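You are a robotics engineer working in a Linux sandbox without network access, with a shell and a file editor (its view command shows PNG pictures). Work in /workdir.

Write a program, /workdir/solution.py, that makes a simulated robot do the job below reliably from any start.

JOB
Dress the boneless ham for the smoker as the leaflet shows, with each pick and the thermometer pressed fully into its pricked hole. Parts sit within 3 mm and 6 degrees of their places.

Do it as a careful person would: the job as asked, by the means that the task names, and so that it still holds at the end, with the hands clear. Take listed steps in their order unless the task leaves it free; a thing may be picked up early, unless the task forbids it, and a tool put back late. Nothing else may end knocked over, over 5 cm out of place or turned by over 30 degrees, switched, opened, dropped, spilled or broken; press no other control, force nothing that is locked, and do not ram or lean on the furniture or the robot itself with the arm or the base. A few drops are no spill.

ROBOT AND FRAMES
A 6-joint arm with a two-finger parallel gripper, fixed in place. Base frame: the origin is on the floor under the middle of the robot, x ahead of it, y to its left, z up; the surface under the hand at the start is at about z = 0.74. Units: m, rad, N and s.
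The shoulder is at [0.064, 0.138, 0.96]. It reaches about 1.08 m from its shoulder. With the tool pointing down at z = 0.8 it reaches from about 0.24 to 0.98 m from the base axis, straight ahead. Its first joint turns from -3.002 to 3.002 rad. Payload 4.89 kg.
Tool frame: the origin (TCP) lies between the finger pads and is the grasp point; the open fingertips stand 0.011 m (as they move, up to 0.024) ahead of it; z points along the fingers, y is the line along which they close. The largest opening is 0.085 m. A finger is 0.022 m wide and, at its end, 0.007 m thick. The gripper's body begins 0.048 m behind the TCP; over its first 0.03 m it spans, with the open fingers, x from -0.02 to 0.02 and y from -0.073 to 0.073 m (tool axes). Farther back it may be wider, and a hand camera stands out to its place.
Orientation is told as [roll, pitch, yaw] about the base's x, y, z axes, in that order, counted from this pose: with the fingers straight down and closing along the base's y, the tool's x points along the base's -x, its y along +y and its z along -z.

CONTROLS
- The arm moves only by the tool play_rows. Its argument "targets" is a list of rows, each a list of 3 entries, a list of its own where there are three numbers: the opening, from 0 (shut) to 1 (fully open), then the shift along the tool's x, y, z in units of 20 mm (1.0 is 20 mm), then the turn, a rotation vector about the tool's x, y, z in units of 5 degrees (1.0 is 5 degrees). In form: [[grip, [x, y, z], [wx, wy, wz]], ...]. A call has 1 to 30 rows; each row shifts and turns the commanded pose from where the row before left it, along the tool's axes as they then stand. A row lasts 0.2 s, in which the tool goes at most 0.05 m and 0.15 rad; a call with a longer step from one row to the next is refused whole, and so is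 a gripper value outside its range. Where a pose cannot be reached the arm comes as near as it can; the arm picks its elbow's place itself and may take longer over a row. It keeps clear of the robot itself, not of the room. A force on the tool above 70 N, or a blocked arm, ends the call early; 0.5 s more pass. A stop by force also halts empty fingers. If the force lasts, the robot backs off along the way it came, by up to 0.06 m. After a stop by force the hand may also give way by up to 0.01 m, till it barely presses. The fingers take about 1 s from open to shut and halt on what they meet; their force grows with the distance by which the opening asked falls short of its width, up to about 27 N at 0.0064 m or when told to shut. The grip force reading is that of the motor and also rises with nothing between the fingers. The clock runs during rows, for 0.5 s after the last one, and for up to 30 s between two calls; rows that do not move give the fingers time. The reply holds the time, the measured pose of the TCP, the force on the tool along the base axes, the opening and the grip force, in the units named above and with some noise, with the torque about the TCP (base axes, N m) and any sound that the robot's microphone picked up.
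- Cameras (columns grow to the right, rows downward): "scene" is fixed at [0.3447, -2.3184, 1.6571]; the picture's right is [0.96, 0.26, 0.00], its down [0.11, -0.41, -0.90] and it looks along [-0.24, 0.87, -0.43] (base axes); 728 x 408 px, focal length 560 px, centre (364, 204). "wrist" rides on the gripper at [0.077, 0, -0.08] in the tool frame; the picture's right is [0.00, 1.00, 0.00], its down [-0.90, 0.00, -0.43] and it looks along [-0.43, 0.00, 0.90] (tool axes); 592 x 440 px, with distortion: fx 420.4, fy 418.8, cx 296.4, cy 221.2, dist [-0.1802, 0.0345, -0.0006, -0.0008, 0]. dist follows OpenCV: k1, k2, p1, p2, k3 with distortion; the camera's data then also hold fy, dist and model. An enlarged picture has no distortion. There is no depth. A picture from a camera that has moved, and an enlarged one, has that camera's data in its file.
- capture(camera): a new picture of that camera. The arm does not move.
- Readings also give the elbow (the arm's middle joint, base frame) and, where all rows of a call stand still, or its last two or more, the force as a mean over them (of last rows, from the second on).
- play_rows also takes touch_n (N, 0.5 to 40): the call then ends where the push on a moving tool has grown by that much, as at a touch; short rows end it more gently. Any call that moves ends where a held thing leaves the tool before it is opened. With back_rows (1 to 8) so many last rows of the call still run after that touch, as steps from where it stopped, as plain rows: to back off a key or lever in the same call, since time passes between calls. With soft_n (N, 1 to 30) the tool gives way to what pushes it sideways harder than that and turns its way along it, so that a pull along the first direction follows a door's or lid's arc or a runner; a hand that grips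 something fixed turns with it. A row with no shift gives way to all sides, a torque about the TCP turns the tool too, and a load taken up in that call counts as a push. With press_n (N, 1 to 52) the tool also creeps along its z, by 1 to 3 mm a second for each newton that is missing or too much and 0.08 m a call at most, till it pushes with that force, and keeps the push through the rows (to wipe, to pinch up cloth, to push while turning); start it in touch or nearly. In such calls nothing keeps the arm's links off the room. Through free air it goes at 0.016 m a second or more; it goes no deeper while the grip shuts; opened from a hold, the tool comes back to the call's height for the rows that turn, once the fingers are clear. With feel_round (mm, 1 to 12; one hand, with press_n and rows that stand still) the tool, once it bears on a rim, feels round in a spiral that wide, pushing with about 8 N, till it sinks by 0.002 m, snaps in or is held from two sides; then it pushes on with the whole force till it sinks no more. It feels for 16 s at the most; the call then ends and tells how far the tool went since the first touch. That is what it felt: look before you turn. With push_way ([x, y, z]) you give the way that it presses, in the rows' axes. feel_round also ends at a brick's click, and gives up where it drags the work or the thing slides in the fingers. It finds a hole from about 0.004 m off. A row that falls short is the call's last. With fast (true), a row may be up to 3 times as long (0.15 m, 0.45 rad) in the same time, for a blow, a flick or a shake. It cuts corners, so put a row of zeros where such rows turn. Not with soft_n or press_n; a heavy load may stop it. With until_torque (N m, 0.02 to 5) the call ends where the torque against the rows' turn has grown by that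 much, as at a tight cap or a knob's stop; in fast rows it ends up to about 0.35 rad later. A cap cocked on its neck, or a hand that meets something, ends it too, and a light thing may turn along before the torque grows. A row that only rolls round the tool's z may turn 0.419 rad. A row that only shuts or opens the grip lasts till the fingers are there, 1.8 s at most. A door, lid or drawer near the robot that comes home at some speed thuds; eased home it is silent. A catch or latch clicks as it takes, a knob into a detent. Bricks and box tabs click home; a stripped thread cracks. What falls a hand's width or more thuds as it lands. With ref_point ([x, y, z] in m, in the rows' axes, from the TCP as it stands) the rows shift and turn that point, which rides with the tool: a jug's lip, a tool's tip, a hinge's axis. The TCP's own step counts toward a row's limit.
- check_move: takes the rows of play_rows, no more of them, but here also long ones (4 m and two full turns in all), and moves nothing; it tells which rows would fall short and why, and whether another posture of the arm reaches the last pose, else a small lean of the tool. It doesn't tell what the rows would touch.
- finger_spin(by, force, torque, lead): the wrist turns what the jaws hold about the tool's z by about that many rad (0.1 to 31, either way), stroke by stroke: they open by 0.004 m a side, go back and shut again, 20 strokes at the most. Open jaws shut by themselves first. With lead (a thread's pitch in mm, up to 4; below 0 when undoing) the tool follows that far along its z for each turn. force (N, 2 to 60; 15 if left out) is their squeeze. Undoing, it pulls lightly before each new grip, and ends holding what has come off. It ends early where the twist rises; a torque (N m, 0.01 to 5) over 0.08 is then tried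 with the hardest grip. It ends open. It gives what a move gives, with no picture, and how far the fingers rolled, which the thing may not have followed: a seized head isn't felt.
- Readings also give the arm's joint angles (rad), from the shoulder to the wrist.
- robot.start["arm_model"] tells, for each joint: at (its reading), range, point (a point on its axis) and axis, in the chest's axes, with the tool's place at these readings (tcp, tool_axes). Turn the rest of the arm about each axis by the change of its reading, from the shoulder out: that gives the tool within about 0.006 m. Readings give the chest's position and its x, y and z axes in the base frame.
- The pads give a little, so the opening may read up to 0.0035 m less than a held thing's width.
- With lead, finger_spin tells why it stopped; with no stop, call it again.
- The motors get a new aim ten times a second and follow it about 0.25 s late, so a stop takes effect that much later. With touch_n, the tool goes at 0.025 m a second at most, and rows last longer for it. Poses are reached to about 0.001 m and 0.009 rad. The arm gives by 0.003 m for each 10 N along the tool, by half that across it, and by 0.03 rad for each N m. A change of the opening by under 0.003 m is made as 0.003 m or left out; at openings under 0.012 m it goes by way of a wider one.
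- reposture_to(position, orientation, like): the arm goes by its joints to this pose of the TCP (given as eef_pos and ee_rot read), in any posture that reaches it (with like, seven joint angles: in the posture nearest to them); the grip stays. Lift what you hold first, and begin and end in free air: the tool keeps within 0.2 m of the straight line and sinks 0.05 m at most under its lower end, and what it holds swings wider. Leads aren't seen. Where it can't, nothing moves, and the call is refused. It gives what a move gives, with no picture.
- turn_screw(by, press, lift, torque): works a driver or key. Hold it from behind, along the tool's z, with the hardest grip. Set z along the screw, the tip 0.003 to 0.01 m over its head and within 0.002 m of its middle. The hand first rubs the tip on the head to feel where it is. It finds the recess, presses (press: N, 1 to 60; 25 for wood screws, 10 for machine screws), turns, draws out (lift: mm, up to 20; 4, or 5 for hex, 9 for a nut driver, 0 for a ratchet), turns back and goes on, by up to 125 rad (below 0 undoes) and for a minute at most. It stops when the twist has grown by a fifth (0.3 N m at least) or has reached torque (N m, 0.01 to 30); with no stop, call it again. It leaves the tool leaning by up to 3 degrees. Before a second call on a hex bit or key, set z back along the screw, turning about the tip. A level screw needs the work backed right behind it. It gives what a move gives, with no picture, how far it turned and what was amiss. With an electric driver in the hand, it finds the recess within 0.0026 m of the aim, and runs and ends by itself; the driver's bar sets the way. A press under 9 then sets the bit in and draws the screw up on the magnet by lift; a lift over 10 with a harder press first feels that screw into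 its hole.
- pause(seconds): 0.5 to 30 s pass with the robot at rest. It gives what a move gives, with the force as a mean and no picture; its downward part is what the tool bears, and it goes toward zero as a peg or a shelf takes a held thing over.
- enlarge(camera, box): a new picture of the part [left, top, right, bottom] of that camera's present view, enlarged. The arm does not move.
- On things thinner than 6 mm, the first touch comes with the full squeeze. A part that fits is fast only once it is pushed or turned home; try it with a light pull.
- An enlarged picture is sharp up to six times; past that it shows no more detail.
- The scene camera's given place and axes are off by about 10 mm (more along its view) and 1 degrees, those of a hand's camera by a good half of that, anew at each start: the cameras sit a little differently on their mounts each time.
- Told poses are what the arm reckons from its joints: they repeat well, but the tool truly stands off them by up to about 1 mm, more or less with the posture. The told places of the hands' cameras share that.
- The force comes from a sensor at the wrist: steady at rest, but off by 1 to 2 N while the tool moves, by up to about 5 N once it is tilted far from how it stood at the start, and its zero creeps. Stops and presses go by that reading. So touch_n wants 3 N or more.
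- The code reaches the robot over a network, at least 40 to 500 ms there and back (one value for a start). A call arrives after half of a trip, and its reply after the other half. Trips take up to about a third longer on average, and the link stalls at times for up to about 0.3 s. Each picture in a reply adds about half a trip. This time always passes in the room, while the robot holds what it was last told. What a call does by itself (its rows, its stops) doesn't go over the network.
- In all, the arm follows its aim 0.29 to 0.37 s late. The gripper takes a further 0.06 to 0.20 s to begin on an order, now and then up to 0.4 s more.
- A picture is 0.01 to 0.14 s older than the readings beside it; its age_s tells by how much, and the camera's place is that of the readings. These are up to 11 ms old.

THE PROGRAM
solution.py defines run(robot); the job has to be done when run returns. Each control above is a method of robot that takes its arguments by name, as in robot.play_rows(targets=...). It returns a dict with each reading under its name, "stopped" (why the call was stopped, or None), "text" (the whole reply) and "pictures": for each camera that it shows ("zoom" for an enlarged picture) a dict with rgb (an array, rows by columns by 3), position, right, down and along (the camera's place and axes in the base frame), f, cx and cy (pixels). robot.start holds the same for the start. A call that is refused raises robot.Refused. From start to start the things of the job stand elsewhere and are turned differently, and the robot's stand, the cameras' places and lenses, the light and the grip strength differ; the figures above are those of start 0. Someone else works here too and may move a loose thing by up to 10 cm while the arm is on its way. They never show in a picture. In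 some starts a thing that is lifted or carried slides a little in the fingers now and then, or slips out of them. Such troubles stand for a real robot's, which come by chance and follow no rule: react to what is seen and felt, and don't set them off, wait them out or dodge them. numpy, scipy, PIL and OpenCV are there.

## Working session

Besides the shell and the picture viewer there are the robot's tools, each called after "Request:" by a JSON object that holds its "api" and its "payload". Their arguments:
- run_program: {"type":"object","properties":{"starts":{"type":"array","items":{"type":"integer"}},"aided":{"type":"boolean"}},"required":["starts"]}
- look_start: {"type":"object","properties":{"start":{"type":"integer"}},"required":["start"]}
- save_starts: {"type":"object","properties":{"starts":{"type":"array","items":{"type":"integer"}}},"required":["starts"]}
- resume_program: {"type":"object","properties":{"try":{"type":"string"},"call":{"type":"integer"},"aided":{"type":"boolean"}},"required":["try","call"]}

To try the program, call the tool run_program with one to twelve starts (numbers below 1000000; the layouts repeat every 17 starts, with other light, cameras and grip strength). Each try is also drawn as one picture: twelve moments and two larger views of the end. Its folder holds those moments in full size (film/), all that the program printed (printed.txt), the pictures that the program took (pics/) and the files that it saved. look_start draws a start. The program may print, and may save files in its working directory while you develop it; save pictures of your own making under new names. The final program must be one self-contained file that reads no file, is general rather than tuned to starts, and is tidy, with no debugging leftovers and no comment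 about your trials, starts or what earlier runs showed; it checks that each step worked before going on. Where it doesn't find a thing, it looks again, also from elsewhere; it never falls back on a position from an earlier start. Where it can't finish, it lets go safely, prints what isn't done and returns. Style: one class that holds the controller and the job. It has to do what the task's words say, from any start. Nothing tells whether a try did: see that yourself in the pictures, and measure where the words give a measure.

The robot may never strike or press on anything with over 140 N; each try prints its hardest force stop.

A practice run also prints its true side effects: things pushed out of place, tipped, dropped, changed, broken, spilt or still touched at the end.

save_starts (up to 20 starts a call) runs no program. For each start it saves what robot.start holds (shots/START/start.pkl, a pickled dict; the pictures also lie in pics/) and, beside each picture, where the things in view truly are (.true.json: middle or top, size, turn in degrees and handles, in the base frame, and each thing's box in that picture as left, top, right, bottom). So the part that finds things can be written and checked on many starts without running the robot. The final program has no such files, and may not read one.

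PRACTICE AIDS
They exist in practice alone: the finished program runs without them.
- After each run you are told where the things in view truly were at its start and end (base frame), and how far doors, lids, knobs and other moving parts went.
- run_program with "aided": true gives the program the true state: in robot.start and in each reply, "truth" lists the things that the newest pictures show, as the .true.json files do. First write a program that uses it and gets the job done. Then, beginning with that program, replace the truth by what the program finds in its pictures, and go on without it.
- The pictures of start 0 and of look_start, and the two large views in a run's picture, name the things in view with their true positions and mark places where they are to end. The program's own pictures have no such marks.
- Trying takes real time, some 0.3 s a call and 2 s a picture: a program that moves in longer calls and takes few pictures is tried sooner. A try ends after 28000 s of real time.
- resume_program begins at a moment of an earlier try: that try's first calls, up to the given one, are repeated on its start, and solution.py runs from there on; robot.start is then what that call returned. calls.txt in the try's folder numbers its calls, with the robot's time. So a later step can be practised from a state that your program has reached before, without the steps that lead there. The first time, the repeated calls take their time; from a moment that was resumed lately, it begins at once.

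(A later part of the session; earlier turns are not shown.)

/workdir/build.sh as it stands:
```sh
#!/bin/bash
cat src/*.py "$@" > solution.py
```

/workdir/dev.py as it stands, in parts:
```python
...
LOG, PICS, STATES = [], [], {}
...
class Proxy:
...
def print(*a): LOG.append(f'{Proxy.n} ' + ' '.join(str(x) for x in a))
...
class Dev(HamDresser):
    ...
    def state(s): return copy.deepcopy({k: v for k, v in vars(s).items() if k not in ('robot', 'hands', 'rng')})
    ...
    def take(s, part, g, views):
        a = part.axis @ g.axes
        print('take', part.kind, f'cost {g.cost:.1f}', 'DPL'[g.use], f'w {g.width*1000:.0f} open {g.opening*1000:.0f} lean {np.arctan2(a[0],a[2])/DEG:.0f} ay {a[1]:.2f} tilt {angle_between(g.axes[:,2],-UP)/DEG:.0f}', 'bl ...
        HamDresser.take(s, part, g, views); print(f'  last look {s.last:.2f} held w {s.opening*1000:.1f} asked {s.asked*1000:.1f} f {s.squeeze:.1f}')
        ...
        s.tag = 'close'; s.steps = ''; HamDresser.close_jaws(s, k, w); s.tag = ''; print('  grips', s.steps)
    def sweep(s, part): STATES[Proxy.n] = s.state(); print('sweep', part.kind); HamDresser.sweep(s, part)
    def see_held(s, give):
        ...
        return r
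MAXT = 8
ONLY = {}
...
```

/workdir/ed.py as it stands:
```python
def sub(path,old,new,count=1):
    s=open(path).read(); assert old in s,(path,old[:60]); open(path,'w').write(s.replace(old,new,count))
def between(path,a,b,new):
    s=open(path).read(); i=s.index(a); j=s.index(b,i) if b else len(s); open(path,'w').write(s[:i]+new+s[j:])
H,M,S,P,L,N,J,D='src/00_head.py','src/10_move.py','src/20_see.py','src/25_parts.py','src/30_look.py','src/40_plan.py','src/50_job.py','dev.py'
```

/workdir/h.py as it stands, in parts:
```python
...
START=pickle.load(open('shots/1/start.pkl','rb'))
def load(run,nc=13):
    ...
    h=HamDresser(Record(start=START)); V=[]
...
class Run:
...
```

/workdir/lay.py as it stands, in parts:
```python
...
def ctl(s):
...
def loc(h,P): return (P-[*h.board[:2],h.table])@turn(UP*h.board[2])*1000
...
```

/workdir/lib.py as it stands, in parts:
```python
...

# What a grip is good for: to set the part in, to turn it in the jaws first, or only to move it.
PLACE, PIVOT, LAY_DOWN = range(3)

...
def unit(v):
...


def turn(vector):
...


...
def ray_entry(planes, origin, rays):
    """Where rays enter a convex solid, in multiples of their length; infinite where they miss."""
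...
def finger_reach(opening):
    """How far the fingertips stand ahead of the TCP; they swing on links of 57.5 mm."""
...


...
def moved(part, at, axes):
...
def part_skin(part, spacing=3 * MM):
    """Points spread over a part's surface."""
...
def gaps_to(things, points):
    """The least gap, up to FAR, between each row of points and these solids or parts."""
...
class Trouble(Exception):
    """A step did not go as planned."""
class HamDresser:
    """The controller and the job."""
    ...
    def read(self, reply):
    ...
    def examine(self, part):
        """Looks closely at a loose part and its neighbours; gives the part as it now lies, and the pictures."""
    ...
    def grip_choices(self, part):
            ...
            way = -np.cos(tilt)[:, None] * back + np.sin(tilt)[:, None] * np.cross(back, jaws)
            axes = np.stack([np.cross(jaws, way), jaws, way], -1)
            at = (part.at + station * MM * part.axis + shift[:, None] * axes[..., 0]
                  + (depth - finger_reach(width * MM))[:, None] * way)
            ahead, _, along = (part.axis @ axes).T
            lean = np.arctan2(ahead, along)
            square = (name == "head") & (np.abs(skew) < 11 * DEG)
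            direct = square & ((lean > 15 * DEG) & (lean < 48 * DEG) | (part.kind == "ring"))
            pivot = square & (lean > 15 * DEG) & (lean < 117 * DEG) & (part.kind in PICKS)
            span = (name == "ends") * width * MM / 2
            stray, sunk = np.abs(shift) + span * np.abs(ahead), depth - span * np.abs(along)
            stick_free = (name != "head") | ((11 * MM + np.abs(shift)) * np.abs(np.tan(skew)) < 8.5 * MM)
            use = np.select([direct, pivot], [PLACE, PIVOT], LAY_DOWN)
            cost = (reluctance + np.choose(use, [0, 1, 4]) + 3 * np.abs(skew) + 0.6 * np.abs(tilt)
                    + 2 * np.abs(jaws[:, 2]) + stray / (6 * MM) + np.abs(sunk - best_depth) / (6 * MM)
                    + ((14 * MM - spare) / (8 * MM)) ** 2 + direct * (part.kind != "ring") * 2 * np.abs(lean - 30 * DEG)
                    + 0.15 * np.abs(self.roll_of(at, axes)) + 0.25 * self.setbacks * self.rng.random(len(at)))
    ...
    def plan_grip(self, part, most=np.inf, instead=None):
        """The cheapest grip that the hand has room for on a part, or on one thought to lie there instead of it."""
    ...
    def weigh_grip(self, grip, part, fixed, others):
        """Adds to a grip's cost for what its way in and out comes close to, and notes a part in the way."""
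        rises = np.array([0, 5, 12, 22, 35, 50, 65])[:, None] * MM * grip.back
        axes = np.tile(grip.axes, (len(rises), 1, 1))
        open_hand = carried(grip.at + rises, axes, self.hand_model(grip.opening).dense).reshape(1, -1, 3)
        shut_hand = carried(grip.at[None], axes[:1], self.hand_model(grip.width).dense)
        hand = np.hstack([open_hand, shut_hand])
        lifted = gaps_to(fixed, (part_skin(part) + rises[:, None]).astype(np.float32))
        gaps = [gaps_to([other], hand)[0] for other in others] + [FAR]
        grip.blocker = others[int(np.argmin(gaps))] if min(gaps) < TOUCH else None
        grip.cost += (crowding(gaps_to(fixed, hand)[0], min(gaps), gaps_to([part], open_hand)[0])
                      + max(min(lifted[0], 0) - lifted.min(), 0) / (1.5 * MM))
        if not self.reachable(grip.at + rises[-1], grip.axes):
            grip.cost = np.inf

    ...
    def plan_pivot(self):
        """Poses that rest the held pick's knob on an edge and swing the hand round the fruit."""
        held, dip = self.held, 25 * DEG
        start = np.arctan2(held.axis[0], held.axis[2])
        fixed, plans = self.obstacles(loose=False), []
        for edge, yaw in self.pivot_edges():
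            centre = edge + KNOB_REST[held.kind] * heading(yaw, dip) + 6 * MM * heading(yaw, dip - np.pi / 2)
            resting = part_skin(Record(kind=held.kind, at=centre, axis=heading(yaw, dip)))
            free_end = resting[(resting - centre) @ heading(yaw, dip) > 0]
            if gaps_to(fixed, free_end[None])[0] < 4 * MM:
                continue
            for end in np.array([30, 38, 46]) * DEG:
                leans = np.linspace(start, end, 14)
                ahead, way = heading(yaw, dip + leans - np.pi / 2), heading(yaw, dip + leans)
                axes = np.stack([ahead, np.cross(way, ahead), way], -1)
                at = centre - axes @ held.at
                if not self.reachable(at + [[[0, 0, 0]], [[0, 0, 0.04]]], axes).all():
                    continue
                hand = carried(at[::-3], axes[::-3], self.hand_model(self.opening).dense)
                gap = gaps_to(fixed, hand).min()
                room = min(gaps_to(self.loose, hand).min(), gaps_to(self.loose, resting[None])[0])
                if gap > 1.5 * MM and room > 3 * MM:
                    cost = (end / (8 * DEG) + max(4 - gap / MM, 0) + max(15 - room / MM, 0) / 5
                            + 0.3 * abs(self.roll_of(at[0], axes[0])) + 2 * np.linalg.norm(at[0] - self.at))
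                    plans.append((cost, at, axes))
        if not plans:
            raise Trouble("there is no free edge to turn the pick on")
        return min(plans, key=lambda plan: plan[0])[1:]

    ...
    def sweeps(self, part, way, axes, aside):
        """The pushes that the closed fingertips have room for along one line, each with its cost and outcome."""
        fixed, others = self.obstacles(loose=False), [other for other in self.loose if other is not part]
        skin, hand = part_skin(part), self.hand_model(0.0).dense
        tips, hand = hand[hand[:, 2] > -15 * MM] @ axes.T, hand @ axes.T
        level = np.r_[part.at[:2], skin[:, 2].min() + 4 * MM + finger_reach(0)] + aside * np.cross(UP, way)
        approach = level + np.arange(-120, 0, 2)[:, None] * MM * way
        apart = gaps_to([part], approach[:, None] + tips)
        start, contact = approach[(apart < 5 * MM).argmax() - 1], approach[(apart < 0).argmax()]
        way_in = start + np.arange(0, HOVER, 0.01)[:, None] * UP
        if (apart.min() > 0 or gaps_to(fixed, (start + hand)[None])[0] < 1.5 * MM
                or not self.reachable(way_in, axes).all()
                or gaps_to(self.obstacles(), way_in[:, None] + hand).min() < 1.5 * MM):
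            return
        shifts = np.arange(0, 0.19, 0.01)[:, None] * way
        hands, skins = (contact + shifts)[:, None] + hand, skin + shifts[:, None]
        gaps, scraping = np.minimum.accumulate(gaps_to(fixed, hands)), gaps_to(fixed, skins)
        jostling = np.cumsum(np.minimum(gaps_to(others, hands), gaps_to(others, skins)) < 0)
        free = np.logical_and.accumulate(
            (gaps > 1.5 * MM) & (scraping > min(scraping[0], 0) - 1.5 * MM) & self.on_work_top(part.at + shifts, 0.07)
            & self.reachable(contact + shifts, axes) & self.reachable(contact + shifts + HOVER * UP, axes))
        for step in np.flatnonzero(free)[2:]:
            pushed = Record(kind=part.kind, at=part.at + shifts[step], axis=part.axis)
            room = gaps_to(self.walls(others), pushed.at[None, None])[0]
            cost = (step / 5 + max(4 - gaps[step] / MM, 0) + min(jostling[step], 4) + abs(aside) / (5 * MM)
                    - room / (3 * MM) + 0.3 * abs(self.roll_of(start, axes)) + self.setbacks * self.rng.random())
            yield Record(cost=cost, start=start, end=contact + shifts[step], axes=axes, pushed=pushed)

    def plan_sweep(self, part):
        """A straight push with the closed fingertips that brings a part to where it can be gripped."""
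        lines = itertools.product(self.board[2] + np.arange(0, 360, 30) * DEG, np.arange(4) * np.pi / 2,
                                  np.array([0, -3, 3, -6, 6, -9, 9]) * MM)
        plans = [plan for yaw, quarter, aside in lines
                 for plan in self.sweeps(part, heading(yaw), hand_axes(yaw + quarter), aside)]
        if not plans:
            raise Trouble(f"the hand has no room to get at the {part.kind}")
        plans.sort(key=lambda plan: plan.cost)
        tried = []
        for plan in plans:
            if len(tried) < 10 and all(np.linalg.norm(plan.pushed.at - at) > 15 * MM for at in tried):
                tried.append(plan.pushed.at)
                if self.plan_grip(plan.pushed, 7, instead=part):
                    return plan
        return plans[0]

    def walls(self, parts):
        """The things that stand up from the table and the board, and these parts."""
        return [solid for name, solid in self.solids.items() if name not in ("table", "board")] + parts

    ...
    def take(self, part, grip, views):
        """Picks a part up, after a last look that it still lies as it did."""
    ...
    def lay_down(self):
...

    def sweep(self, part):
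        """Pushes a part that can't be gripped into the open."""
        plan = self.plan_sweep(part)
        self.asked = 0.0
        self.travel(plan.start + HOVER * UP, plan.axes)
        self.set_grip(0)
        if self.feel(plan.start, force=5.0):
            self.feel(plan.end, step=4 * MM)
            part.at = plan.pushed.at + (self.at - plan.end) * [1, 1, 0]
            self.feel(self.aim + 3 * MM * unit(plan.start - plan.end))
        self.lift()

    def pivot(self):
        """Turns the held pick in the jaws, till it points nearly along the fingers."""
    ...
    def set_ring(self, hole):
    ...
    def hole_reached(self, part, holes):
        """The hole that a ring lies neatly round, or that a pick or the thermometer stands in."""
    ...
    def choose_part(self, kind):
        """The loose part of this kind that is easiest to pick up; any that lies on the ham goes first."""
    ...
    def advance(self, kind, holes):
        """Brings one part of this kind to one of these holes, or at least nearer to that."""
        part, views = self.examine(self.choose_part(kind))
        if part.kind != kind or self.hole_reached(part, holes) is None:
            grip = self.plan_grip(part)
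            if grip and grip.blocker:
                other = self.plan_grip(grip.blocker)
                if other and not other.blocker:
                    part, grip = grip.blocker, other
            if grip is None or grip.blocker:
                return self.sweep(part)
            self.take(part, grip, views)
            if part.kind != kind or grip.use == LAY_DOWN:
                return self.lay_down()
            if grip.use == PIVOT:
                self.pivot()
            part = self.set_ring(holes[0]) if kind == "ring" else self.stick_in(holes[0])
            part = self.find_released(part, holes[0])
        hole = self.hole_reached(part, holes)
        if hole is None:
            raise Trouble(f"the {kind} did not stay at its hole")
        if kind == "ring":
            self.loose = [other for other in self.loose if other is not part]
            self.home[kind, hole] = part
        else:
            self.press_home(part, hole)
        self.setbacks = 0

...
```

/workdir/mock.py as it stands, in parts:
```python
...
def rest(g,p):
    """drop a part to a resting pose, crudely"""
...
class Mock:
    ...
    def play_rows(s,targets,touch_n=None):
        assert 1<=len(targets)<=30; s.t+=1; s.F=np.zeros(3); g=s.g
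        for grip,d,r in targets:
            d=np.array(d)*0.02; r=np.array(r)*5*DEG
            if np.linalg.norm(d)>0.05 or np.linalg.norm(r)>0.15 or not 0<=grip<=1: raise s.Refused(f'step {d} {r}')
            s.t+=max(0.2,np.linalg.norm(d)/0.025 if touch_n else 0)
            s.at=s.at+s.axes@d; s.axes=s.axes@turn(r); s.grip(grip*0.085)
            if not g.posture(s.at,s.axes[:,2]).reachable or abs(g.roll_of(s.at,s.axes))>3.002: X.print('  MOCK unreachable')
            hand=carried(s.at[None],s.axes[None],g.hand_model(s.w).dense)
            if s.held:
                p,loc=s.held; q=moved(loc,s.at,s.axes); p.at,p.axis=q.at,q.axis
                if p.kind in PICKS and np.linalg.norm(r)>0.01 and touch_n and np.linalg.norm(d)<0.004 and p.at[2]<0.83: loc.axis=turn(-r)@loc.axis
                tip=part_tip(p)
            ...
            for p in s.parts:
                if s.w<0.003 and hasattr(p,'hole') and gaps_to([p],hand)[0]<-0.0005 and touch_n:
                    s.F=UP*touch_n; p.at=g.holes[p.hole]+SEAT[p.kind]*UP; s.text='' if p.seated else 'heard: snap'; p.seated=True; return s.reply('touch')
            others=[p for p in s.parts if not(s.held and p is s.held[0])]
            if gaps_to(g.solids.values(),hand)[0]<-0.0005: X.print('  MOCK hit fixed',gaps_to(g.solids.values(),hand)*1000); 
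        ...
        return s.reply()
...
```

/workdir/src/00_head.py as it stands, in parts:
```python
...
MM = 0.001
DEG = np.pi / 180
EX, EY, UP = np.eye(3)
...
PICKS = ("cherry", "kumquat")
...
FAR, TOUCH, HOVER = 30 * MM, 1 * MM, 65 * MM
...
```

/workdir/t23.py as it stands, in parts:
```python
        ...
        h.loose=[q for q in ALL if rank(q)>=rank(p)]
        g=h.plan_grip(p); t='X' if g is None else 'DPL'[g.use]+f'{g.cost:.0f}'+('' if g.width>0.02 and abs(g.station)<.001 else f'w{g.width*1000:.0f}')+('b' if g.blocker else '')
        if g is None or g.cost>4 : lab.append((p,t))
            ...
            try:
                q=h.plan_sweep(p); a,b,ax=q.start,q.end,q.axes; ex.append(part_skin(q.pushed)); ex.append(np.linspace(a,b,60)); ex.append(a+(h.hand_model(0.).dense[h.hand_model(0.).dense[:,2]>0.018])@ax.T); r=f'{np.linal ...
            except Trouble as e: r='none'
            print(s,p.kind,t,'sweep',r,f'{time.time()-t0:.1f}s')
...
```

View /workdir/tmp/a.png

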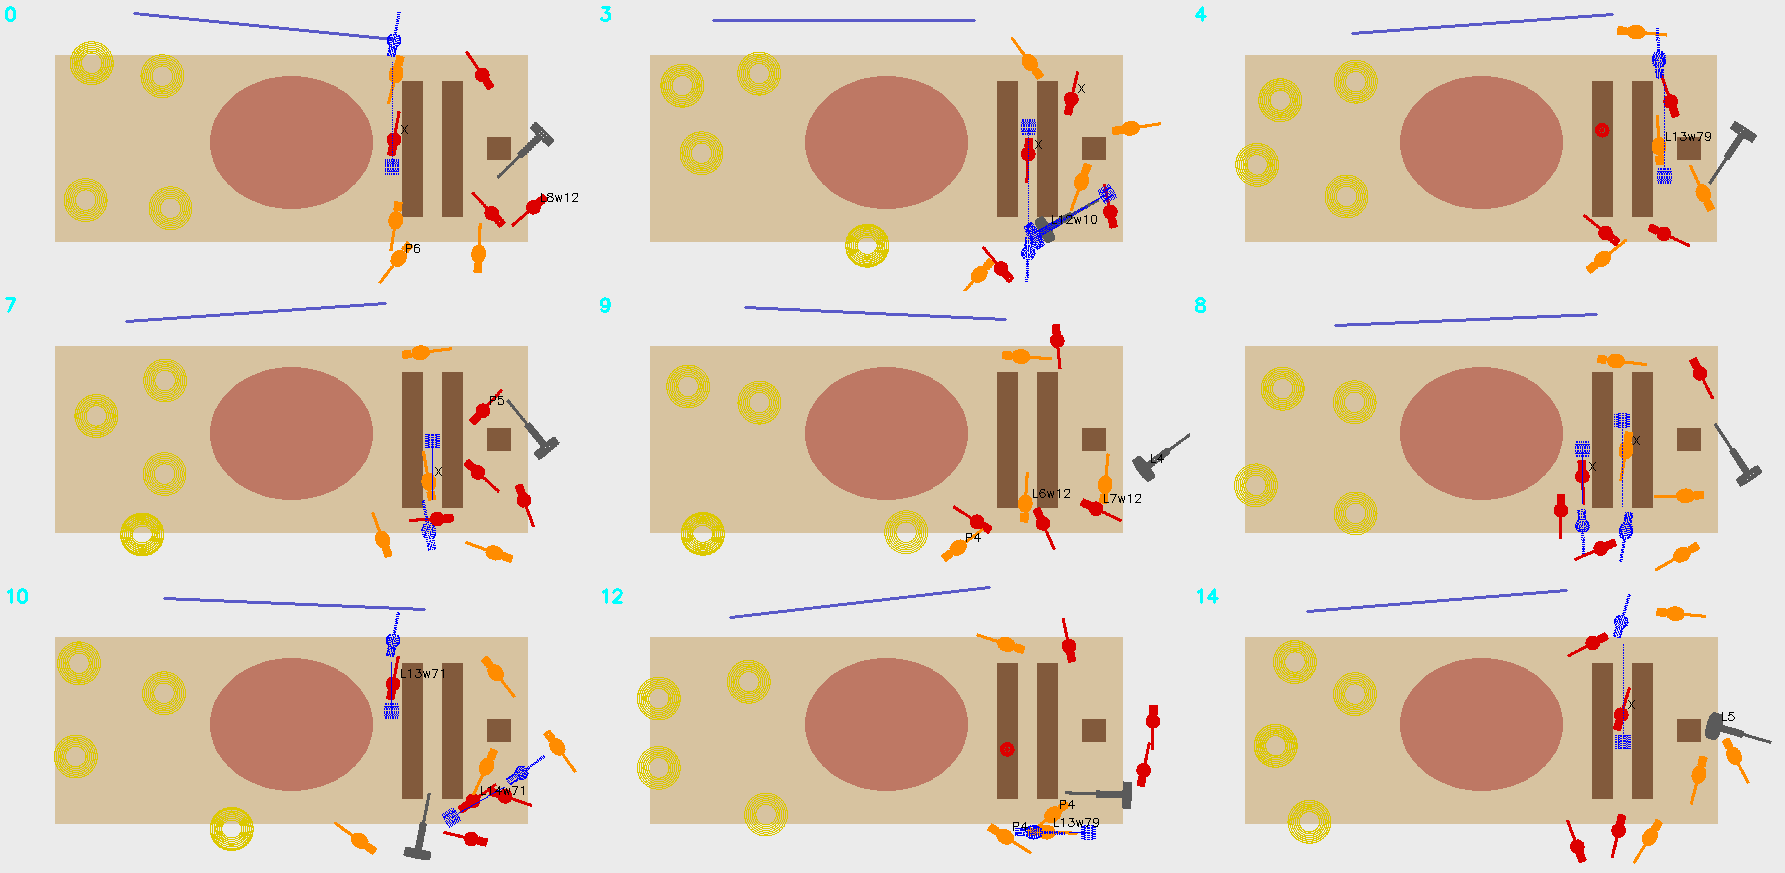

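```bash
cd /workdir && export OMP_NUM_THREADS=1 && cat > t24.py <<'E'
from lay import *
h=ctl(3)
for p in h.loose:
    if p.kind=='cherry': print(loc(h,p.at),(p.axis@turn(UP*h.board[2]))*100,(part_skin(p)[:,2].min()-h.table)*1000,p.match)
h=ctl(5)
for p in h.loose:
    if p.kind=='ring': print(loc(h,p.at),p.axis*100,(part_skin(p)[:,2].min()-h.table)*1000,getattr(p,'match',0))
R=Run('015_start3'); h=R.ctl(256); 
for p in h.loose:
    if p.kind=='cherry': print(loc(h,p.at),(p.axis@turn(UP*h.board[2]))*100,(part_skin(p)[:,2].min()-h.table)*1000,p.match)
E
python t24.py; awk '$1>=250 && $1<=262' runs/015_start3/log.txt | cut -c1-150
```

```text
[ 361.3 -101.8   22. ] [-20.6  95.6  21.1] 10.816089351236569 0.6121151743796249
[ 184.9 -193.     9.4] [-63.1  74.7  20.9] -1.7145709564981848 0.6000768300649282
[298.3  80.4  21.4] [22.1 94.2 25.3] 9.249909850768013 0.538162910070702
[228.8  -8.7  21.7] [ -4.9 -97.8  20.5] 10.643629249203812 0.4482613967052545
[-205.3   60.6   17.9] [   0.9    0.2 -100. ] 11.717210051714444 0
[-384.3   56.    17. ] [ 20.9 -20.5 -95.6] 1.3565013831305928 0
[-293.3  -76.2   17.7] [  -0.6    0.3 -100. ] 11.663061793817597 0
[-194.  -107.9   12.8] [ -7.1 -20.4 -97.6] -0.2927709873667972 0
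[298.2  80.   21.4] [21.9 94.4 24.6] 9.360810668526565 0.5028007792443344
[228.8  -9.   22.6] [ -4.5 -97.6  21.4] 11.420097972209998 0.46582395765516493
250 == advance cherry [3, 4] t=583
256 examine cherry m0.55 M1.90 err [0.2 0.5 0.1] dtilt 0 tilt 101 moved [-0.1 -0.5  0.5]
256 take cherry cost 8.2 L w 3 open 17 lean -101 ay 0.00 tilt 0 
259   feel 6.0 True [-0.4  0.1  1.3] F [-0.6  0.  -0.4]
262   last look 0.50 held w 2.3 asked 0.1 f 28.4
262 lay down
```

```bash
cd /workdir && export OMP_NUM_THREADS=1 && cat > e3.py <<'E'
from ed import *
sub(N,'''        level = np.r_[part.at[:2], skin[:, 2].min() + 4 * MM + finger_reach(0)] + aside * np.cross(UP, way)
''','''        drop = min(part.at[2] - skin[:, 2].min(),
                   *(ray_entry(solid.planes, part.at, -UP[None])[0] for solid in self.solids.values()))
        level = part.at + (finger_reach(0) + 4 * MM - drop) * UP + aside * np.cross(UP, way)
''')
sub(N,'''        jostling = np.cumsum(np.minimum(gaps_to(others, hands), gaps_to(others, skins)) < 0)
''','''        jostled = [(np.minimum(gaps_to([other], hands), gaps_to([other], skins)) < 0) for other in others]
''')
sub(N,'''            room = gaps_to(self.walls(others), pushed.at[None, None])[0]
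''','''            room = gaps_to(self.walls(others), pushed.at[None, None])[0]
            blockers = [other for other, met in zip(others, jostled) if met[1:step + 1].any()]
''')
sub(N,'min(jostling[step], 4)','2.5 * len(blockers)')
sub(N,'''            yield Record(cost=cost, start=start, end=contact + shifts[step], axes=axes, pushed=pushed)''',
'''            yield Record(cost=cost, use=SWEEP, start=start, end=contact + shifts[step], axes=axes, pushed=pushed,
                         blockers=blockers)''')
sub(N,'''        grip.blocker = others[int(np.argmin(gaps))] if min(gaps) < TOUCH else None
''','''        grip.blockers = [other for other, gap in zip(others, gaps) if gap < TOUCH]
''')
sub(N,'and notes a part in the way.','and notes the parts in its way.')
sub(N,'''    def walls(self''','''    def plan_access(self, part):
        """A grip or a sweep for a part, and the loose part that should be moved out of its way first, if any."""
        for plan_for in (self.plan_grip, self.plan_sweep):
            plan = plan_for(part)
            for blocker in plan.blockers if plan else []:
                grip = self.plan_grip(blocker)
                if grip and not grip.blockers:
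                    return plan, blocker
            if plan and (plan.use == SWEEP or not plan.blockers):
                return plan, None
        raise Trouble(f"the hand has no room to get at the {part.kind}")

    def walls(self''')
sub(N,'''        if not plans:
            raise Trouble(f"the hand has no room to get at the {part.kind}")
        plans.sort(''','''        plans.sort(''')
sub(N,'''        return plans[0]
''','''        return plans[0] if plans else None
''')
sub(H,'''# What a grip is good for: to set the part in, to turn it in the jaws first, or only to move it.
PLACE, PIVOT, LAY_DOWN = range(3)''','''# What can be done with a part: set it in, turn it in the jaws first, lay it down elsewhere, or only push it.
PLACE, PIVOT, LAY_DOWN, SWEEP = range(4)''')
sub(J,'''    def sweep(self, part):''','''    def sweep(self, part, plan):''')
sub(J,'''        plan = self.plan_sweep(part)
''','')
between(J,'        part, views = self.examine(self.choose_part(kind))','            part = self.set_ring(','''        part, views = self.examine(self.choose_part(kind))
        if part.kind != kind or self.hole_reached(part, holes) is None:
            plan, blocker = self.plan_access(part)
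            if blocker:
                part, views = self.examine(blocker)
                plan, blocker = self.plan_access(part)
            if plan.use == SWEEP:
                return self.sweep(part, plan)
            if blocker:
                raise Trouble(f"the {part.kind} is hemmed in")
            self.take(part, plan, views)
            if part.kind != kind or plan.use == LAY_DOWN:
                return self.lay_down()
            if plan.use == PIVOT:
                self.pivot()
''')
sub(D,"def sweep(s, part): STATES[Proxy.n] = s.state(); print('sweep', part.kind); HamDresser.sweep(s, part)","def sweep(s, part, q): STATES[Proxy.n] = s.state(); print('sweep', part.kind, (q.end - q.start) * 1000, len(q.blockers)); HamDresser.sweep(s, part, q)")
sub(D,"'blocked' if g.blocker else ''","'blocked' if g.blockers else ''")
sub('t23.py','g.blocker ','g.blockers ',9)
sub('t23.py',"q=h.plan_sweep(p);","q=h.plan_sweep(p); print(len(q.blockers),end=' ');")
sub('t23.py',"except Trouble as e","except AttributeError as e")
# mock: crude pushing
sub('mock.py','''            others=[p for p in s.parts if not''','''            if s.w<0.003 and touch_n and abs((s.axes@d)[2])<1e-4 if 0 else s.w<0.003 and touch_n and np.linalg.norm(d[:2])>0.002:
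                for p in s.parts:
                    for _ in range(10):
                        if gaps_to([p],hand)[0]<0: p.at=p.at+unit((s.axes@d)*[1,1,0])*0.001; p.swept=True
            elif s.w<0.003 and not touch_n:
                for p in s.parts:
                    if getattr(p,'swept',0): p.swept=False; rest(g,p)
            others=[p for p in s.parts if not''')
E
python e3.py; grep -n "blocker\b" src/*.py | head -20; (python t23.py 3 | tail -4; timeout 500 python mock.py 1) & (timeout 550 python mock.py 2; timeout 300 python mock.py 3); wait
```

```text
src/40_plan.py:233:            for blocker in plan.blockers if plan else []:
src/40_plan.py:234:                grip = self.plan_grip(blocker)
src/40_plan.py:236:                    return plan, blocker
src/50_job.py:190:            plan, blocker = self.plan_access(part)
src/50_job.py:191:            if blocker:
src/50_job.py:192:                part, views = self.examine(blocker)
src/50_job.py:193:                plan, blocker = self.plan_access(part)
src/50_job.py:196:            if blocker:
0 3 cherry X sweep 58 27.9s
0 3 cherry X sweep 168 10.5s
0 3 thermometer L12w10 sweep 36 22.2s
2
  178 Trying again: there is no free edge to turn the pick on.
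  422 The ham is dressed.
  424 end t=938 real 147 cpu 206
1
  408 The ham is dressed.
  410 end t=909 real 162 cpu 207
3
  394 The ham is dressed.
  396 end t=872 real 149 cpu 199
```

```bash
cd /workdir && export OMP_NUM_THREADS=1 && awk '$1>=160 && $1<=180' tmp/mock2/log.txt | cut -c1-150; cat > t24.py <<'E'
from lay import *
d=pickle.load(open('tmp/mock2/log.pkl','rb')); k=max(k for k in d['states'] if k<178); h=HamDresser(Record(start=START)); vars(h).update(d['states'][k])
p=min((q for q in h.loose if q.kind=='cherry'),key=lambda q:np.linalg.norm(q.at-[e for e in d['pics'] if e['n']<178][-1]['p']))
g=h.plan_grip(p); h.loose=[q for q in h.loose if q is not p]; h.held=moved(p,-g.at@g.axes,g.axes.T); h.opening=0.0215; print(h.held.at*1000,h.held.axis*100)
try: print(h.plan_pivot()[0][0])
except Trouble as e: print(e)
for z in (3,6,9):
  for x in (0,-4,4,-7,7):
    h.held.at=np.array([x*MM,0,finger_reach(0.022)-z*MM])
    try: at,ax=h.plan_pivot(); a=(ax[-1]@np.array([0,0,1.])); print(z,x,round(np.arcsin(-a[2])/DEG-25),end=' | ')
    except Trouble as e: print(z,x,'none',end=' | ')
E
python t24.py
```

```text
161 released m0.53 off [-0.3 -0.5  1.6] letgo [ 0.  0. 18.] err [-0.2 -0.5  0.6] dtilt 0 tilt 0
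161 press proud 1.6
165   stop: touch F [ 0.  0. 17.]
165   !! heard: snap
165   feel 17.0 False [-0.  -0.  12.7] F [ 0.  0. 17.]
166 == advance cherry [3, 4] t=342
172 examine cherry m0.66 M2.20 err [0. 0. 0.] dtilt -0 tilt 99 moved [0. 0. 0.]
172 take cherry cost 3.3 P w 22 open 36 lean 99 ay -0.17 tilt 2 
175   feel 6.0 True [-0.  0.  0.] F [0. 0. 0.]
177   grips  22.0>22.0:0.0 18.7>21.5:6.0
178   last look 0.58 held w 21.5 asked 18.7 f 6.0
178 pivot
178 Trying again: there is no free edge to turn the pick on.
180 lay down
[ 7.   0.  18.3] [ 97.4 -17.4 -14.6]
there is no free edge to turn the pick on
3 0 30 | 3 -4 30 | 3 4 38 | 3 -7 30 | 3 7 none | 6 0 30 | 6 -4 30 | 6 4 38 | 6 -7 30 | 6 7 none | 9 0 30 | 9 -4 30 | 9 4 38 | 9 -7 30 | 9 7 none | 
```

```bash
cd /workdir && python - <<'E'
from ed import *
sub(N,"(lean < 117 * DEG) & (part.kind in PICKS)","(lean < 117 * DEG) & (shift > -5 * MM) & (part.kind in PICKS)")
sub(D,'MAXT = 8','MAXT = 10')
E
./build.sh dev.py && python -c "import ast;ast.parse(open('solution.py').read())" && cp solution.py tmp/sol018.py
```

```text
(no output)
```

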